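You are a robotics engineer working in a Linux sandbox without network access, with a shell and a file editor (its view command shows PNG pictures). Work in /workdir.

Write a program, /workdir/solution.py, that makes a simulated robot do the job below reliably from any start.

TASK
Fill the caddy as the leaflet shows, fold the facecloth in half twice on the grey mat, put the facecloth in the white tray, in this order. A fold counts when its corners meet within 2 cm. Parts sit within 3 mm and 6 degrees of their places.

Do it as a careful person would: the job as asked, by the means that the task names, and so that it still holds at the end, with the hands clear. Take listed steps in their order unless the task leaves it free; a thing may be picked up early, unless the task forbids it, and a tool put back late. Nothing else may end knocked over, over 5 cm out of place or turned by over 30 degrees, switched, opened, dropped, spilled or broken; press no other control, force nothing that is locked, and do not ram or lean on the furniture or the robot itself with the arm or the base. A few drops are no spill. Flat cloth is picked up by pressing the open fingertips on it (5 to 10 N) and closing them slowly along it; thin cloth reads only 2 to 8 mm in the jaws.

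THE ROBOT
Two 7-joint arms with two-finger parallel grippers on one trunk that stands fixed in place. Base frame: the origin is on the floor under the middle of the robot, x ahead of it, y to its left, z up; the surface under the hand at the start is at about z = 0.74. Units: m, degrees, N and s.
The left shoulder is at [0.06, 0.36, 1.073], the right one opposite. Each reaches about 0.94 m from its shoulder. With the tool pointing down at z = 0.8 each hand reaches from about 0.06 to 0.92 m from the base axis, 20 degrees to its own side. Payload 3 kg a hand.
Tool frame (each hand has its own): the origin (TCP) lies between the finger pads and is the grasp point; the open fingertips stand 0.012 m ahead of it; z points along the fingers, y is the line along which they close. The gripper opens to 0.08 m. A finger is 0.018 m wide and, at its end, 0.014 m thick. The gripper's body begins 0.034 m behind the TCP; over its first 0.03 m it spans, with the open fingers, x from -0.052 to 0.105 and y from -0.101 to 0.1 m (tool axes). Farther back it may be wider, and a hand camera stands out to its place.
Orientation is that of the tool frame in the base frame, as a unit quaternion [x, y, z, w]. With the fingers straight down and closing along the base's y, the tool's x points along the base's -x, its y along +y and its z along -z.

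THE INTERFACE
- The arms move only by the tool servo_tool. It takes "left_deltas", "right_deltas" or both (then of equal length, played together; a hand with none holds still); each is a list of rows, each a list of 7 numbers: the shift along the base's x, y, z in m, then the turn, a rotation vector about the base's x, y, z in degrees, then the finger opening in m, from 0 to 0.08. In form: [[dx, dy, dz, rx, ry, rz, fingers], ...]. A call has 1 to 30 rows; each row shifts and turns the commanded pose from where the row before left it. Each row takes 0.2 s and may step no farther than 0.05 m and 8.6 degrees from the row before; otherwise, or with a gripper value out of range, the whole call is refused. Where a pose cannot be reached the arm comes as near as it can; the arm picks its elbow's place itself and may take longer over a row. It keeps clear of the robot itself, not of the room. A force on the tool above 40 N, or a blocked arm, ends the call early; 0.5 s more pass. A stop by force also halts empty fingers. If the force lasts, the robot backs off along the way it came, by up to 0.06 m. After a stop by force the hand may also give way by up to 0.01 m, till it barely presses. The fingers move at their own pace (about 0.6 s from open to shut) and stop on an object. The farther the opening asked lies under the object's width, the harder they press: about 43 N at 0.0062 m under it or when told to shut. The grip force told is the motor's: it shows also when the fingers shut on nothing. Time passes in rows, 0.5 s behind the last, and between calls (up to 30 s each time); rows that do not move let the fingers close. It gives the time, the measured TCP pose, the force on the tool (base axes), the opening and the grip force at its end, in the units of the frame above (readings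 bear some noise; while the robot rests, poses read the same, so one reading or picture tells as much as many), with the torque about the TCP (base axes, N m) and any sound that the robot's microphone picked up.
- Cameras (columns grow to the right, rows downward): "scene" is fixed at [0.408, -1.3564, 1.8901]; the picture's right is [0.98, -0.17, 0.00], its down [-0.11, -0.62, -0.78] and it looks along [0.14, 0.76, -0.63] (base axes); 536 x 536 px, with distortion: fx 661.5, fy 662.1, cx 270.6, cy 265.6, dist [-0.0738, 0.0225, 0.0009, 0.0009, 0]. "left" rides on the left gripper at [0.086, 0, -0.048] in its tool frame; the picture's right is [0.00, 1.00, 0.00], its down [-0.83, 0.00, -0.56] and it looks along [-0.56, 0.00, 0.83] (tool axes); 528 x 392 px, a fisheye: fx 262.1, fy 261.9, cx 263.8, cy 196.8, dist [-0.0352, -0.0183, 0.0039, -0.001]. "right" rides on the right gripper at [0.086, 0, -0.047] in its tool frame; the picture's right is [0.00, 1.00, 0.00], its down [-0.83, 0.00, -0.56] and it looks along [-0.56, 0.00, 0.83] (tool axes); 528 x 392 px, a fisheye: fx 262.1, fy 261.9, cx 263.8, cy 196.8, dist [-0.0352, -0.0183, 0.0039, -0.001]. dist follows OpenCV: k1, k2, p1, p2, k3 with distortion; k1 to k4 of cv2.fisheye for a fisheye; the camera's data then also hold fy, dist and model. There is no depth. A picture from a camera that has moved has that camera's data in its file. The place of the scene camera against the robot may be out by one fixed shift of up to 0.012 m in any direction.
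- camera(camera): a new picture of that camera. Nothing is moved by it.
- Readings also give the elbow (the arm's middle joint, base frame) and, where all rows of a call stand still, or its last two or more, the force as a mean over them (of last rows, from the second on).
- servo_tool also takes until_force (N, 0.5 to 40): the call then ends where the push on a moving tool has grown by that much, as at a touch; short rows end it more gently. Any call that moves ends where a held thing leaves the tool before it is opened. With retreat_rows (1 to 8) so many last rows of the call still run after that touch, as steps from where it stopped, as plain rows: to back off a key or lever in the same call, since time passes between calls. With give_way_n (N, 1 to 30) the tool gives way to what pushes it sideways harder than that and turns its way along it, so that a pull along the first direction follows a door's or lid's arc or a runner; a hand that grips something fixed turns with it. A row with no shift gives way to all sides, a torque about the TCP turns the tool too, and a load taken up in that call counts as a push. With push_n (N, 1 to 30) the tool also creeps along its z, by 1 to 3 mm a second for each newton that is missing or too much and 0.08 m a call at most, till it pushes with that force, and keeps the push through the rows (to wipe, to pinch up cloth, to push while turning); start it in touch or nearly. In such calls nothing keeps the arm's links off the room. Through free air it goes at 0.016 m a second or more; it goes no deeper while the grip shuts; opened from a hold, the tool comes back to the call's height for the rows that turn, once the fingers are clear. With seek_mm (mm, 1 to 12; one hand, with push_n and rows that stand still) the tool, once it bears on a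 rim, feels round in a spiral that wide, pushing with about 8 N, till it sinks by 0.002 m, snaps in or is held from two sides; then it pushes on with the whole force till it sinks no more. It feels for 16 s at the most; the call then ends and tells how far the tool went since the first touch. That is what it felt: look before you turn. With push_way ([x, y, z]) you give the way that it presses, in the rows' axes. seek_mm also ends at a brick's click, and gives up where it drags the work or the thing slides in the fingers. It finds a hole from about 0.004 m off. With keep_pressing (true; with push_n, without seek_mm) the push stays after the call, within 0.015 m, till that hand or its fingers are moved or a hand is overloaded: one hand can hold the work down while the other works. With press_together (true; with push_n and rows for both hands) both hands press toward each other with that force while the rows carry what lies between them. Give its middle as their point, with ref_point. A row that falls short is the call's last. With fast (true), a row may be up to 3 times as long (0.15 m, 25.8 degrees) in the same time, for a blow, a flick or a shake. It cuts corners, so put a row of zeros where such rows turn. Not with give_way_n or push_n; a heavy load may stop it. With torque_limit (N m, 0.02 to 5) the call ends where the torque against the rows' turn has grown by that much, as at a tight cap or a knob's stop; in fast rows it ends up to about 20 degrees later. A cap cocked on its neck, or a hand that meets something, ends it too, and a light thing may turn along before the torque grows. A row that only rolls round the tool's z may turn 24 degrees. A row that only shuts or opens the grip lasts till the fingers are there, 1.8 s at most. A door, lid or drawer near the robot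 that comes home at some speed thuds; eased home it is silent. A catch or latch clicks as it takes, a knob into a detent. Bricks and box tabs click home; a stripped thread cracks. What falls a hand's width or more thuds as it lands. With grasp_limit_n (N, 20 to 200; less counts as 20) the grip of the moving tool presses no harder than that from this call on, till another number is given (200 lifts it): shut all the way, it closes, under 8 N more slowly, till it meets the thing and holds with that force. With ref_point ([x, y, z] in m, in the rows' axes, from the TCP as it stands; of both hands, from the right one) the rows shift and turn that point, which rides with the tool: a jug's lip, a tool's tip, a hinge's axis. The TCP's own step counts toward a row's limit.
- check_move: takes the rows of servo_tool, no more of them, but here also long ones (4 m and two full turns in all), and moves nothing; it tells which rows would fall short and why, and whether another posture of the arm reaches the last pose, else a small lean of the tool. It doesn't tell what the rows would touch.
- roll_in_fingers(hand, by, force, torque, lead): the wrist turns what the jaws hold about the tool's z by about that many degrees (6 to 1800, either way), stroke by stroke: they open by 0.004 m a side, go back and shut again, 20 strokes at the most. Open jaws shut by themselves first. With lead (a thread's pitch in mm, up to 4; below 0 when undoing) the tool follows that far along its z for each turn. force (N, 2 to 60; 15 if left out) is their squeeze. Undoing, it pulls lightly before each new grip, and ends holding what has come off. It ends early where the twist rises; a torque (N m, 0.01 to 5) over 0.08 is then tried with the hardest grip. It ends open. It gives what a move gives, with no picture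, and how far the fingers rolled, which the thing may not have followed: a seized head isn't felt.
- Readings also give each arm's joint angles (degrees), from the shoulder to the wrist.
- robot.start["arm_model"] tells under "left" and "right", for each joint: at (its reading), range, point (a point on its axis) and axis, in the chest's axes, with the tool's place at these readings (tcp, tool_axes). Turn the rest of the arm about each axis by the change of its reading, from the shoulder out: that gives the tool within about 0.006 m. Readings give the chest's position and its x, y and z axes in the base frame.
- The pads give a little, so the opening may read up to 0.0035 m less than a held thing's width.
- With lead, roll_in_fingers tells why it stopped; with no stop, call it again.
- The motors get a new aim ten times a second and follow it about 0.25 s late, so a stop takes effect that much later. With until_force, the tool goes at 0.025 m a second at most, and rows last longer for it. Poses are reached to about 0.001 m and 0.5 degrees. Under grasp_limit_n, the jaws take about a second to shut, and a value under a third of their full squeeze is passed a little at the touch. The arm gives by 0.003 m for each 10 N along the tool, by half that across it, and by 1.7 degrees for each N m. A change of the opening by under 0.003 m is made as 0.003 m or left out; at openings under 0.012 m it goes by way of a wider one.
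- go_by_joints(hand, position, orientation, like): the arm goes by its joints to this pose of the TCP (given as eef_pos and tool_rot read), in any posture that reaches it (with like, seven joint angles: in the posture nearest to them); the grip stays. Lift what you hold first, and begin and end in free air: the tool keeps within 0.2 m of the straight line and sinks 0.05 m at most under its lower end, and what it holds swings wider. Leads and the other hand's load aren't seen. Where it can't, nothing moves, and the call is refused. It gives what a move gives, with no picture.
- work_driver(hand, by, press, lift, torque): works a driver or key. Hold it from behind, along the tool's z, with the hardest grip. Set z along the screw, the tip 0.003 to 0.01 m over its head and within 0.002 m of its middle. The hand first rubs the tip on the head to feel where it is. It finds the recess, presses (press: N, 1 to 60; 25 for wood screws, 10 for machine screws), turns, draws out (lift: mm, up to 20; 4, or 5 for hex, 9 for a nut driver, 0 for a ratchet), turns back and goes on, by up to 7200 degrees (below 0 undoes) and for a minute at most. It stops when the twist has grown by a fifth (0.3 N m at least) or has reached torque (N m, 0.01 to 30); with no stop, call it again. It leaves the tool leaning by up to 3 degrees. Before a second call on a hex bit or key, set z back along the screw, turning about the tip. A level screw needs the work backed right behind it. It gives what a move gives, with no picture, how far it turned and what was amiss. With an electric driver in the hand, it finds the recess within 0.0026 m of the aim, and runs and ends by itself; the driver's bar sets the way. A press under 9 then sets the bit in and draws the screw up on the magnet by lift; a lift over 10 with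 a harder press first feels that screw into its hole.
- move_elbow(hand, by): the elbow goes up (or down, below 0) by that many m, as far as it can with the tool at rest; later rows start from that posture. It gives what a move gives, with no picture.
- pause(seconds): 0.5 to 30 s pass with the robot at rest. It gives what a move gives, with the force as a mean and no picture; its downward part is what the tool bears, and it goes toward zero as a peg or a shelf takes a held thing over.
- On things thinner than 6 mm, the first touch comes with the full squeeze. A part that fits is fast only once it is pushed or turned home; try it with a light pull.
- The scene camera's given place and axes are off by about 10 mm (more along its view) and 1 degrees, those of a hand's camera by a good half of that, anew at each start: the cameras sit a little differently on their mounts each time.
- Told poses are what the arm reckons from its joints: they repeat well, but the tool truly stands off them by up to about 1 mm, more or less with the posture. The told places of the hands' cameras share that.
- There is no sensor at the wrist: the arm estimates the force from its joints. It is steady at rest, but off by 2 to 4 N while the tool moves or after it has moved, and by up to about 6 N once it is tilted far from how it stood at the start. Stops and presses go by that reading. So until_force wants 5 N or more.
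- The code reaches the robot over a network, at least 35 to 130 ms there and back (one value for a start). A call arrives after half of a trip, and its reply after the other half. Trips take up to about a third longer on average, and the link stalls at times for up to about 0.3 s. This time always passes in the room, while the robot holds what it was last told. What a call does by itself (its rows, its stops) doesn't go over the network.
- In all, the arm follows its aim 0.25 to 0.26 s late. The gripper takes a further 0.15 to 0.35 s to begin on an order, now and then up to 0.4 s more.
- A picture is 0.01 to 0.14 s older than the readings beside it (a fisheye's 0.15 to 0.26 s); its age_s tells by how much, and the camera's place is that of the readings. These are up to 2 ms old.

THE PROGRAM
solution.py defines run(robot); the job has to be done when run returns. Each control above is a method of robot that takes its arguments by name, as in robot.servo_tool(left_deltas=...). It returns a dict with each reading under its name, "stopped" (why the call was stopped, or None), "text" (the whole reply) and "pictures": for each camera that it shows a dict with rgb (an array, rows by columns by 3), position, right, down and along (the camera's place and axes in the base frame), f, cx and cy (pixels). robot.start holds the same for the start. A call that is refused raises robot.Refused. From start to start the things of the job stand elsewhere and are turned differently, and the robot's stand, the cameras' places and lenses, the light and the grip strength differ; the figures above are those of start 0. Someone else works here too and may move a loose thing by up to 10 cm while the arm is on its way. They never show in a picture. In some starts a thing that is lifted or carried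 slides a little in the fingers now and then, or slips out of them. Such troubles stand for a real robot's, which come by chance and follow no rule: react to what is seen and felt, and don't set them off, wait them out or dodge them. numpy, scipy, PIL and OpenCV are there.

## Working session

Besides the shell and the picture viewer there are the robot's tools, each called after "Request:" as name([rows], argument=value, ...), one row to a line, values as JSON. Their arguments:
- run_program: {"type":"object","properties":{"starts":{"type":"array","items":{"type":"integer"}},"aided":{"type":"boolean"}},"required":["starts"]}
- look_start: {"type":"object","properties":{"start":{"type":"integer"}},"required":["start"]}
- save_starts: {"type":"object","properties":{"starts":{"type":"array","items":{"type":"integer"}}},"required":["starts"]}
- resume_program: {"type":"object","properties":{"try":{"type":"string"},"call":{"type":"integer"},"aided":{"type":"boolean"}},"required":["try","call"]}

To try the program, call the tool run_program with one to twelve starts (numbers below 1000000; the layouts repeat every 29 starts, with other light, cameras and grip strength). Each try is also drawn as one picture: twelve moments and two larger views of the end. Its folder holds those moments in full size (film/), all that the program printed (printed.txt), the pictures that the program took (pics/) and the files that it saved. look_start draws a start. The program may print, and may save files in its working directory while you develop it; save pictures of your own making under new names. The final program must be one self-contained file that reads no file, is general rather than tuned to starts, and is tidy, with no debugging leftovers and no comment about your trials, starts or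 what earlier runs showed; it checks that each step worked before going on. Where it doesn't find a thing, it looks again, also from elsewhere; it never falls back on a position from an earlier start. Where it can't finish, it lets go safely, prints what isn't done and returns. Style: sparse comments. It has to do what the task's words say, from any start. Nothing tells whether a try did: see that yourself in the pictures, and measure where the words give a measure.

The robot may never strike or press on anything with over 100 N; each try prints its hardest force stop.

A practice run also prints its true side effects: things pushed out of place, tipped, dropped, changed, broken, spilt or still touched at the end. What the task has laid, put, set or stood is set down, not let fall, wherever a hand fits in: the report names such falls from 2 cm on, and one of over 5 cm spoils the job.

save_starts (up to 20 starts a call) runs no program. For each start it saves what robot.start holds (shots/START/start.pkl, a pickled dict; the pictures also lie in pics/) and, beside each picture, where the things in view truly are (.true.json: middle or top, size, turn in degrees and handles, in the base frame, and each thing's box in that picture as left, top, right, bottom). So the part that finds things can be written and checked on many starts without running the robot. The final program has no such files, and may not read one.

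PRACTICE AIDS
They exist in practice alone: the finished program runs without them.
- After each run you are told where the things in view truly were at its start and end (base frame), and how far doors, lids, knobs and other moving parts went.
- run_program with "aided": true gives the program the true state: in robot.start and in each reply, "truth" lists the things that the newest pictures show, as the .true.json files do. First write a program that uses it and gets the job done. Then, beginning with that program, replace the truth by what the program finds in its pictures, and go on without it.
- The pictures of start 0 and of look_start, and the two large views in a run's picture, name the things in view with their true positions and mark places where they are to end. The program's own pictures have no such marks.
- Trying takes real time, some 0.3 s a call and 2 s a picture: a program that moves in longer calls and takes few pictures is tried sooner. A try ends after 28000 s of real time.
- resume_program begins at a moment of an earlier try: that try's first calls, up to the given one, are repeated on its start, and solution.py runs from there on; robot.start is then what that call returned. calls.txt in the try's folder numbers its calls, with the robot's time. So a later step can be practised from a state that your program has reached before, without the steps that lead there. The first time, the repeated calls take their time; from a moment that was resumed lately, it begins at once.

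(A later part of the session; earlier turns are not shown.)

View /workdir/runs/118_start503/s.png

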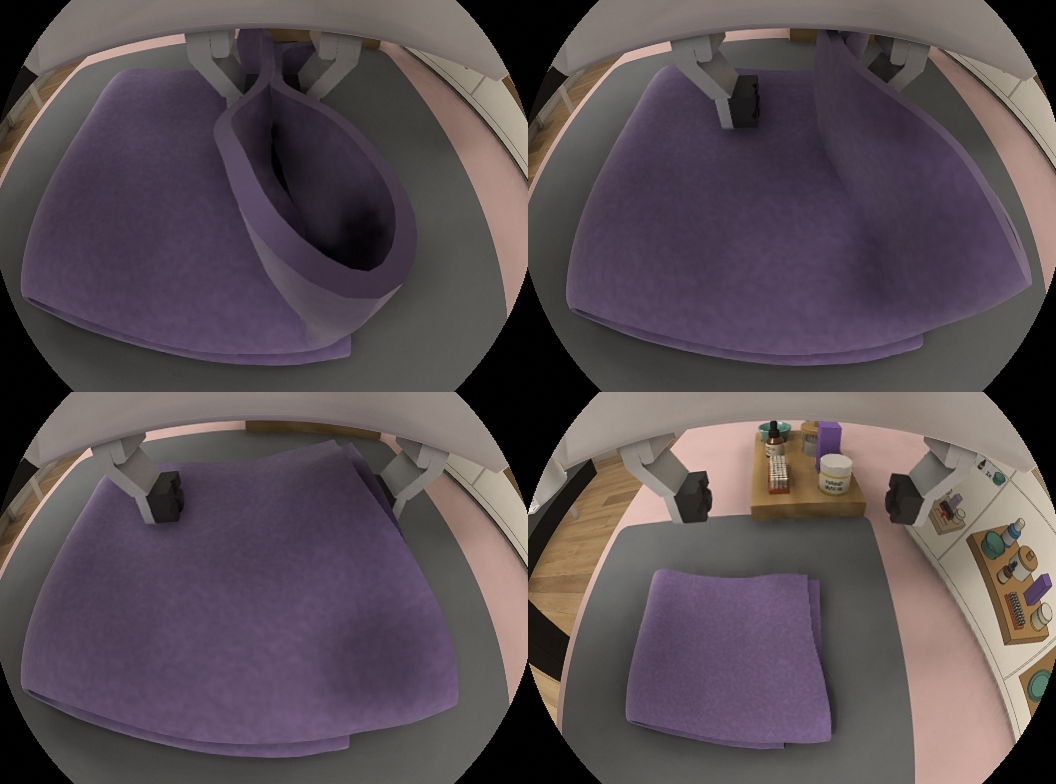

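```bash
cd /workdir && ls src && cat src/60_cloth.py && cat final.py
```

```text
10_shapes.py
20_vision.py
25_search.py
30_arms.py
40_plan.py
45_bench.py
50_caddy.py
55_outline.py
60_cloth.py
90_run.py


# By the number of folds: the size of the cloth's outline and the height of its corners.
CLOTH = {0: ((0.284, 0.301), 0.744), 1: ((0.148, 0.303), 0.748), 2: ((0.14, 0.153), 0.754)}
PRESS = {'push_way': [0, 0, -1]}
# The flap of the second fold is let down this far short of the corners and to one side of them; it then falls on them.
FLAP = (0.023, -0.003)
# Held off its middle, the folded cloth hangs askew by this many degrees.
SKEW = 9
V = dict(stop=3)


def level(yaw, lean):
    """The right hand with its fingers closing along a bearing, leaning back from it."""
    return leaning(attitude(yaw + 90), -heading(yaw), lean)


class Folder:
    """Folds the facecloth and lays it in the tray."""

    def __init__(self, bench):
        self.bench, self.arms, self.mat = bench, bench.arms, bench.mat.p[:2]
        self.brink = self.mat[0] - 0.185
        self.centre, self.folds, self.misses = self.mat, 0, 0
        self.hem = 180  # the bearing of the side that the first fold leaves open

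    def outline(self):
        """Look down on the cloth, from more sides if need be, and tell from its size how often it is folded."""
        views = []
        for yaw in (0, 60, -60, 0):
            height, back = (0.93, 0.01) if self.folds == 2 and len(views) != 1 else (1.0, 0.066)
            views.append(self.bench.view_from('right', at(self.centre - heading(yaw) * back, height), yaw))
            rough = rough_patch(views, self.centre, 0.747)
            if not rough:
                continue
            self.centre = rough.middle
            self.folds = min(CLOTH, key=lambda folds: abs(np.log(rough.size.prod() / np.prod(CLOTH[folds][0]))))
            size, z = CLOTH[self.folds]
            patch, count = traced_patch(rough, views, z)
            if count == 4:
                trace('outline', self.folds, np.round(patch.corners * 1000, 1).tolist(), patch.size * 1000, patch.yaw)
                truth_cloth(self.folds)
                if abs(np.sort(patch.sides) - np.repeat(size, 2)).max() > 0.03:
                    raise Trouble('the facecloth does not lie neatly')
                self.hem += wrap(patch.yaw + 90 * patch.size.argmin() - self.hem, 180 if self.folds == 1 else 90)
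                return patch
        raise Trouble('the facecloth was not found')

    def look_again(self, patch):
        """The outline as both hands see it from close by; raises if the cloth has been moved."""
        near, _ = traced_patch(patch, [self.arms.look(hand) for hand in HANDS], CLOTH[self.folds][1])
        trace('near', _, np.round((near.corners - patch.corners) * 1000, 1).tolist())
        if not any(0 < shift < 0.012 for shift in np.linalg.norm(near.corners - patch.corners, axis=1)):
            raise Trouble('the facecloth has moved')
        return near

    def hover(self, poses, opening):
        arms = self.arms
        arms.travel({hand: [(at(arms.aim[hand][0], max(arms.aim[hand][0][2], CRUISE)), None, None),
                            (at(p, CRUISE), q, opening), (p, None, None)] for hand, (p, q) in poses.items()},
                    rest=2, grasp_limit_n=200)

    def press(self, places, force):
        """Set the open fingertips on the cloth."""
        z = 0.766 + PLY * self.folds
        self.arms.travel({hand: [(at(p, z + 0.02), None, None)] for hand, p in places.items()})
        self.arms.travel({hand: [(at(p, z), None, None)] for hand, p in places.items()}, step=0.01)
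        self.arms.move(dict.fromkeys(places, [(None, None, None)] * 10), push_n=force, **PRESS)

    def pinch(self, places):
        """Press on the cloth and gather it between the fingers of both hands; if one misses, spread it out again."""
        arms = self.arms
        self.press(places, 9)
        closing = [(None, None, opening) for opening in np.linspace(0.055, 0, 11)[1:]]
        arms.move(dict.fromkeys(HANDS, closing), rest=3, push_n=9, **PRESS)
        arms.move(dict.fromkeys(HANDS, [(None, None, 0)]), rest=2)
        trace('holds', [self.arms.opening(hand) for hand in HANDS])
        if min(arms.opening(hand) for hand in HANDS) < 0.002:
            spreading = [(None, None, opening) for opening in np.linspace(0.025, 0.059, 9)]
            arms.move(dict.fromkeys(HANDS, [(None, None, 0)] * 4), push_n=10, **PRESS)
            arms.move(dict.fromkeys(HANDS, spreading), rest=3, push_n=10, **PRESS)
            arms.move({hand: [(arms.aim[hand][0] + 0.07 * UP, None, None)] for hand in HANDS}, step=0.015)
            raise Trouble('the facecloth was missed')

    def drag(self, hand, start, end, yaw, turn, opening=0.07):
        """Press the fingertips on the cloth, turn it and draw it along."""
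        arms, q = self.arms, attitude(yaw + turn)
        self.hover({hand: (at(start, 0.85), attitude(yaw))}, opening)
        self.press({hand: start}, 8)
        way = [(None, q, None)] * bool(self.folds) + [(at(end, arms.aim[hand][0][2]), q, None)]
        arms.move({hand: way}, step=0.005, push_n=8, **PRESS)
        arms.shift(hand, 0.07 * UP, step=0.015)

    def is_crowded(self, patch):
        """Whether the sides of the flat cloth are too near other things, or too far off, for both hands."""
        others = self.bench.others()
        sides = np.vstack([np.linspace(*patch.corners[pair], 20) for pair in ([0, 3], [1, 2])])
        hands = [attitude(patch.yaw + 90 * SIDE[hand]).apply(hand_points(0.055))
                 + at(patch.ends[hand] - SIDE[hand] * 0.018 * patch.left, 0.755) for hand in HANDS]
        return (gap(np.c_[sides, np.full(len(sides), 0.745)], others).min() < 0.005
                or gap(np.vstack(hands), others).min() < 0.012
                or min(spare_reach(hand, at(patch.ends[hand], 0.755), attitude()) for hand in HANDS) < 0.01)

    def arrange(self, patch):
        """Give the flat cloth room, or draw a ruck out of one of its sides; gives whether there was any need."""
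        middle = self.mat + (0, -0.005)
        if self.is_crowded(patch) and (np.linalg.norm(patch.middle - middle) > 0.012 or abs(patch.yaw) > 4):
            self.centre = middle
            self.drag('right', patch.middle, self.centre, patch.yaw, -patch.yaw)
            return True
        for hand, corner, side in zip(HANDS, patch.corners, patch.sides[::2]):
            missing = CLOTH[0][0][0] - side
            if missing > 0.005:
                start = corner + 0.045 * patch.ahead - 0.025 * SIDE[hand] * patch.left
                self.bench.park('right' if hand == 'left' else 'left')
                self.drag(hand, start, start - (missing + 0.004) * patch.ahead, patch.yaw + 90 * SIDE[hand], 0, 0.02)
                return True
        return False

    def first_fold(self, patch):
        """Lift the cloth by the middles of its sides, so that it hangs in two, and lay it down away from the robot."""
        arms = self.arms

        def grips(patch):
            return {hand: patch.ends[hand] - SIDE[hand] * 0.018 * patch.left - 0.002 * patch.ahead for hand in HANDS}

        for hand in HANDS[::-1]:
            p = grips(patch)[hand] + 0.04 * SIDE[hand] * patch.left
            self.hover({hand: (at(p, 0.9), attitude(patch.yaw + 90 * SIDE[hand]))}, 0.055)
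        self.hover({hand: (at(p, 0.82), None) for hand, p in grips(patch).items()}, 0.055)
        places = grips(self.look_again(patch))
        self.pinch(places)
        arms.travel({hand: [(at(p - SIDE[hand] * 0.003 * patch.left, 0.92), None, None)] for hand, p in places.items()},
                    step=0.012)
        half = np.linalg.norm(places['left'] - places['right']) / 2 - 0.003
        # The way down is shallow at first, so that the hems trail and don't tuck under.
        path = (-0.185, 0.915), (-0.18, 0.893), (-0.11, 0.866), (-0.005, 0.772)
        ways = {hand: [(at(self.mat + (x, SIDE[hand] * half), z), attitude(90 * SIDE[hand]), None) for x, z in path]
                for hand in HANDS}
        arms.travel({hand: way[:1] for hand, way in ways.items()}, step=0.015, rest=3)
        arms.travel({hand: way[1:] for hand, way in ways.items()}, step=0.012, rest=2)
        arms.move(dict.fromkeys(HANDS, [(None, None, 0.035)]), rest=2)
        arms.move({hand: [(arms.aim[hand][0] + (0.02, 0, 0.06), None, None)] for hand in HANDS}, step=0.015)
        self.centre, self.folds, self.hem = self.mat + (-0.05, 0), 1, 180

    def slide_out(self, patch, hem, y, overhang):
        """Turn the folded cloth and slide it till its near end overhangs the table's edge; gives its outline there."""
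        length = patch.size[round((self.hem + 90 - patch.yaw) / 90) % 2]
        end = np.array([self.brink - overhang - min(0.005 * self.misses, 0.01) + length / 2, y])
        for attempt in range(5):
            turn, off = wrap(hem - self.hem), patch.corners[2:].mean(0) - end - (length / 2, 0)
            trace('off', turn, off * 1000)
            if abs(turn) < 5 and -0.006 - 0.0015 * attempt < off[0] < 0.005 and abs(off[1]) < 0.03:
                return patch
            shift = end - patch.middle if abs(turn) > 20 else -off
            # The cloth lags a little behind the fingers.
            goal = patch.middle + 1.035 * shift - (0.003, 0)
            self.drag('right', patch.middle, goal, -turn / 2, turn + np.clip(0.2 * turn, -3, 3))
            self.centre, self.hem = end, self.hem + turn
            patch = self.outline()
        raise Trouble("the facecloth could not be slid to the table's edge")

    def clamp(self, p, lean):
        """Take all layers of the overhang by their faces; bend them up before squeezing, so that they don't shear."""
        # The hand comes in low, since the overhang droops.
        arms, before, below = self.arms, p - (0.045, 0, 0.011), p - (0, 0, 0.011)
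        way_in = [(at(p, 0.95), level(0, 0), 0.08), (at(before, 0.9), level(0, 80), None), (before, None, None)]
        arms.travel({'right': way_in})
        arms.travel({'right': [(below, None, None), (p, None, None)]}, step=0.015)
        arms.move({'right': [(None, None, opening) for opening in np.linspace(0.07, 0.03, 6)]}, rest=1)
        bend = []
        for angle in np.arange(17, 91 - lean, 7):
            cos, sin = heading(angle)
            by = 0.04 * (np.radians(angle) - sin) + 0.016 * (1 - cos), 0, 0.04 * (1 - cos) + 0.012 * sin
            bend.append((p + by, level(0, 90 - angle), None))
        arms.travel({'right': bend}, rest=1)
        arms.go('right', opening=0, rest=4)
        peek(self, 'right', 'clamp', 0)
        if arms.opening('right') < 0.0033 * self.folds or (bend and self.layer_left(p)):
            self.misses += 1
            arms.move({'right': [(None, None, 0.03), *bend[::-1], (p, level(0, 80), 0.08)]}, step=0.015, rest=3)
            arms.move({'right': [(before, None, None), *way_in[1::-1]]}, step=0.02)
            raise Trouble('not all layers of the facecloth were caught')
        self.misses = 0

    def layer_left(self, p):
        """Whether a layer still lies over the table's edge, beside the hand that has bent the others up."""
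        points = np.linspace((self.brink - 0.008, p[1] - 0.04), (self.brink - 0.008, p[1] - 0.015), 8)
        share, seen = cloth_seen(self.arms.look('right'), points, TABLE)
        return (share * seen).mean() > 0.3

    def second_fold(self, patch):
        """Turn the strip so that one end overhangs the table's edge, and bring that end over onto the other."""
        arms = self.arms
        places = np.linspace(self.mat[1], self.mat[1] - 0.095, 20).clip(-0.12)
        spare = [spare_reach('right', np.array([self.brink + 0.262, y + 0.02, 0.8]), attitude()) for y in places]
        patch = self.slide_out(patch, 90, places[np.argmax(np.minimum(spare, 0.01))], 0.035)
        near, far = patch.corners[[0, 3]]
        start, along = np.array([self.brink - 0.016, patch.corners[:2, 1].mean() + 0.02]), unit(far - near)
        aside = np.array([-along[1], along[0]])
        end = far - ((start - near) @ along + FLAP[0]) * along + ((start - near) @ aside + FLAP[1]) * aside

        def within_reach(p, lean):
            leans = (more for more in np.arange(lean, 25) if spare_reach('right', p, level(0, more)) > 0.006)
            return p, level(patch.yaw * (80 - lean) / 40, next(leans, max(lean, 25))), None

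        def turning_over(angle):
            p = start + (end - start) * (1 - np.cos(angle)) / 2
            return within_reach(at(p, 0.75 + 0.024 * angle / np.pi + 0.1 * np.sin(angle)), 80 * max(1 - angle / 2.3, 0))

        self.clamp(at(start, 0.747), 80)
        arms.travel({'right': [turning_over(angle) for angle in np.radians([*range(15, 151, 15), 162, 172, 180])]},
                    step=0.02, rest=2)
        arms.go('right', opening=0.035, rest=3)
        arms.move({'right': [within_reach(at(end + 0.03 * along, 0.814), 0)]}, step=0.012)
        self.centre, self.folds = patch.middle + 0.075 * patch.ahead, 2

    def laying(self, patch, grip):
        """The poses that lay the hanging cloth down square in the middle of the tray, its spine first."""
        tray = self.bench.tray
        outward = bearing(tray.p - shoulder('right'))
        yaw = outward + wrap(tray.yaw - patch.yaw + SKEW - outward, 90)
        flat = tray.p[:2] + spin(yaw - SKEW).apply(at(grip[:2] - patch.middle, 0))[:2]
        length = patch.corners[:, 0].max() - grip[0]
        first = at(flat + (length - 0.036) * heading(yaw), 0.764 + length)
        poses = []
        for p in np.linspace(first, at(flat + 0.006 * heading(yaw), 0.785), 9):
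            lean = next((lean for lean in range(45, 30, -1) if p[2] + heading(lean) @ (0.034, -0.102) > 0.772), 30)
            q = level(yaw, lean)
            poses.append((p - at(heading(outward), 0) * max(0, 0.005 - spare_reach('right', p, q)), q, None))
        return poses, yaw

    def into_tray(self, patch):
        """Slide the open end over the table's edge, take it there and lay the cloth in the tray."""
        arms, bench, tray = self.arms, self.bench, self.bench.tray
        bench.track_tray([bench.view_from('right', at(tray.p + (-0.06, 0.03, 0), 0.95))])
        # Well to the left of the shoulder, the wrist can tilt all the way without flipping over.
        patch = self.slide_out(patch, -90, -0.04, 0.045)
        near = patch.corners[:2].mean(0)
        grip = np.array([min(self.brink - 0.016, near[0] + 0.03), near[1] - 0.03, 0.75])
        self.clamp(grip, 10)
        high = self.laying(patch, grip)[0][0][0][2] + 0.055
        way_up = [(grip + (0.035, 0, 0.07), None, None), (at(grip + (0.08, 0, 0), high), level(0, 0), None)]
        arms.travel({'right': way_up}, step=0.012, rest=2)
        for _ in range(3):
            (poses, yaw), planned = self.laying(patch, grip), tray.copy()
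            over = at(tray.p[:2] - 0.06 * heading(yaw), high)
            arms.travel({'right': [(over, level(yaw, 10), None)]}, step=0.02, rest=2)
            bench.track_tray([arms.look('right')])
            trace('tray', tray.support, (tray.p - planned.p) * 1000, wrap(tray.yaw - planned.yaw, 90))
            if np.linalg.norm(tray.p - planned.p) < 0.02:
                break
        if arms.opening('right') < 0.006:
            raise Trouble('the facecloth slipped')
        poses, yaw = self.laying(patch, grip)
        arms.travel({'right': [(at(poses[0][0], high), poses[0][1], None)]}, step=0.02, rest=3)
        arms.travel({'right': poses}, step=0.01, rest=1)
        peek(self, 'right', 'laid', yaw)
        # The hand rises as it opens, so that the lower finger stays clear of the tray.
        arms.move({'right': [(poses[-1][0] + (opening - 0.016) / 4 * UP, None, opening)
                             for opening in np.linspace(0.02, 0.04, 4)]}, rest=2)
        arms.shift('right', -0.06 * arms.aim['right'][1].apply(UP), step=0.01)
        arms.go('right', at(arms.aim['right'][0], 0.93), level(yaw, 0))
        self.centre = tray.p[:2]

    def is_in_tray(self):
        tray = self.bench.tray
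        if np.linalg.norm(self.centre - tray.p[:2]) > 0.05:
            return False
        views = [self.bench.view_from('right', at(tray.p[:2] - 0.02 * heading(yaw), 0.93), yaw) for yaw in (0, 50)]
        patch = rough_patch(views, tray.p, 0.755)
        self.bench.track_tray(views)
        if patch: trace('outline', 2, np.round(patch.corners * 1000, 1).tolist(), patch.size * 1000, patch.yaw, 'IN', (patch.middle - tray.p[:2]) * 1000, tray.yaw)
        truth_cloth(2)
        if patch and patch.size.max() > 0.18:
            raise Trouble('the facecloth does not lie neatly')
        return bool(patch) and np.linalg.norm(patch.middle - tray.p[:2]) < 0.03

    def fold_and_stow(self):
        bench = self.bench
        for attempt in range(V.get('n', 12)):
            bench.park('left')
            if self.arms.is_twisted('right'):
                bench.park('right')
            if self.is_in_tray():
                return
            patch = self.outline()
            if self.folds >= V['stop']: return
            try:
                if self.folds or attempt > 4 or not self.arrange(patch):
                    (self.first_fold, self.second_fold, self.into_tray)[self.folds](patch)
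            except Trouble as trouble:
                trace('TROUBLE', trouble)
                if V.get('quit'): return
                bench.let_go()
        raise Trouble('the facecloth could not be taken')
import glob,re,subprocess
out=[]
for f in sorted(glob.glob('src/*.py')):
    for l in open(f):
        s=l.strip()
        if re.match(r"(if patch: )?(trace|truth_cloth|peek)\(",s) or s.startswith(('V = dict','if self.folds >= V','if V.get(')): continue
        out.append(l.replace("V.get('n', 12)","12"))
src=''.join(out)
V=eval(re.search(r'^V = (.*)',open('src/60_cloth.py').read(),re.M).group(1))
src=re.sub(r"V\['(\w+)'\]",lambda m:repr(V[m.group(1)]),src)
src=src.replace("except Trouble as trouble:\n                self.recover","except Trouble:\n                self.recover").replace("except Trouble as trouble:\n                bench.let_go","except Trouble:\n                bench.let_go")
assert not re.search(r"\b(trace|truth|peek|V)\b",src), re.findall(r".*\b(?:trace|truth|peek|V)\b.*",src)
open('solution.py','w').write(src); open('final_solution.py','w').write(src)
compile(src,'s','exec')
for i,l in enumerate(src.split('\n')):
    if len(l)>120: print('long',i+1,len(l),l.strip()[:60])
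print(len(src.split('\n')),'lines')
```

```bash
cd /workdir && python3 final.py && cp solution.py cand_119.py && python3 -m pyflakes solution.py 2>/dev/null; grep -n "print(\|open(\|import " solution.py; cat un.py
```

```text
1552 lines
2:import contextlib
3:from typing import NamedTuple
5:import cv2
6:import numpy as np
7:from scipy.optimize import least_squares
8:from scipy.spatial.transform import Rotation as Rot
1547:        print(f'Stopped, as {trouble}. Not done:', '; '.join(undone) + '.')
import numpy as np,sys
def show(s,c,yaw):
    c=np.array(c)*1000; a=np.radians((yaw+45)%90-45)
    ex=np.array([-np.sin(a),np.cos(a)]); ey=-np.array([np.cos(a),np.sin(a)])
    m=np.c_[(c[:,:2]-c[3,:2])@ex,(c[:,:2]-c[3,:2])@ey]
    M=max(np.linalg.norm(a[:2]-b[:2]) for a in c for b in c); M3=max(np.linalg.norm(a-b) for a in c for b in c)
    print(s,np.round(m[:3]).astype(int).tolist(),'M%.1f'%M,'3d %.1f'%M3); return m[:3]
if __name__=='__main__':
  D={3001:([[0.754, -0.556, 0.753], [0.739, -0.547, 0.759], [0.752, -0.546, 0.764], [0.762, -0.548, 0.747]],-96),
  3002:([[0.698, -0.455, 0.753], [0.697, -0.443, 0.761], [0.71, -0.442, 0.765], [0.707, -0.453, 0.747]],-103),
  3003:([[0.727, -0.468, 0.753], [0.724, -0.461, 0.76], [0.734, -0.455, 0.766], [0.731, -0.463, 0.747]],-72),
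  3004:([[0.759, -0.375, 0.753], [0.762, -0.366, 0.761], [0.778, -0.369, 0.765], [0.767, -0.369, 0.747]],-95),
  3005:([[0.638, -0.52, 0.753], [0.641, -0.513, 0.761], [0.655, -0.51, 0.766], [0.649, -0.513, 0.747]],-97),
  3006:([[0.698, -0.518, 0.753], [0.701, -0.514, 0.761], [0.714, -0.515, 0.765], [0.708, -0.513, 0.747]],-102),
  3007:([[0.701, -0.371, 0.753], [0.696, -0.363, 0.761], [0.709, -0.361, 0.765], [0.711, -0.364, 0.747]],-93),
  3008:([[0.667, -0.361, 0.752], [0.655, -0.353, 0.76], [0.67, -0.357, 0.765], [0.674, -0.353, 0.747]],-89),
  3009:([[0.724, -0.384, 0.753], [0.729, -0.383, 0.761], [0.74, -0.389, 0.765], [0.735, -0.381, 0.747]],-127),
  3010:([[0.695, -0.319, 0.753], [0.701, -0.312, 0.761], [0.715, -0.318, 0.766], [0.705, -0.316, 0.748]],-118),
  3011:([[0.625, -0.464, 0.753], [0.629, -0.459, 0.761], [0.641, -0.457, 0.765], [0.634, -0.456, 0.747]],-90),
  3012:([[0.661, -0.51, 0.753], [0.659, -0.505, 0.761], [0.67, -0.5, 0.765], [0.669, -0.502, 0.747]],-77)}
  m=np.array([show(s,*v) for s,v in D.items()]); print(m.mean(0).round(1),m.std(0).round(1))
```

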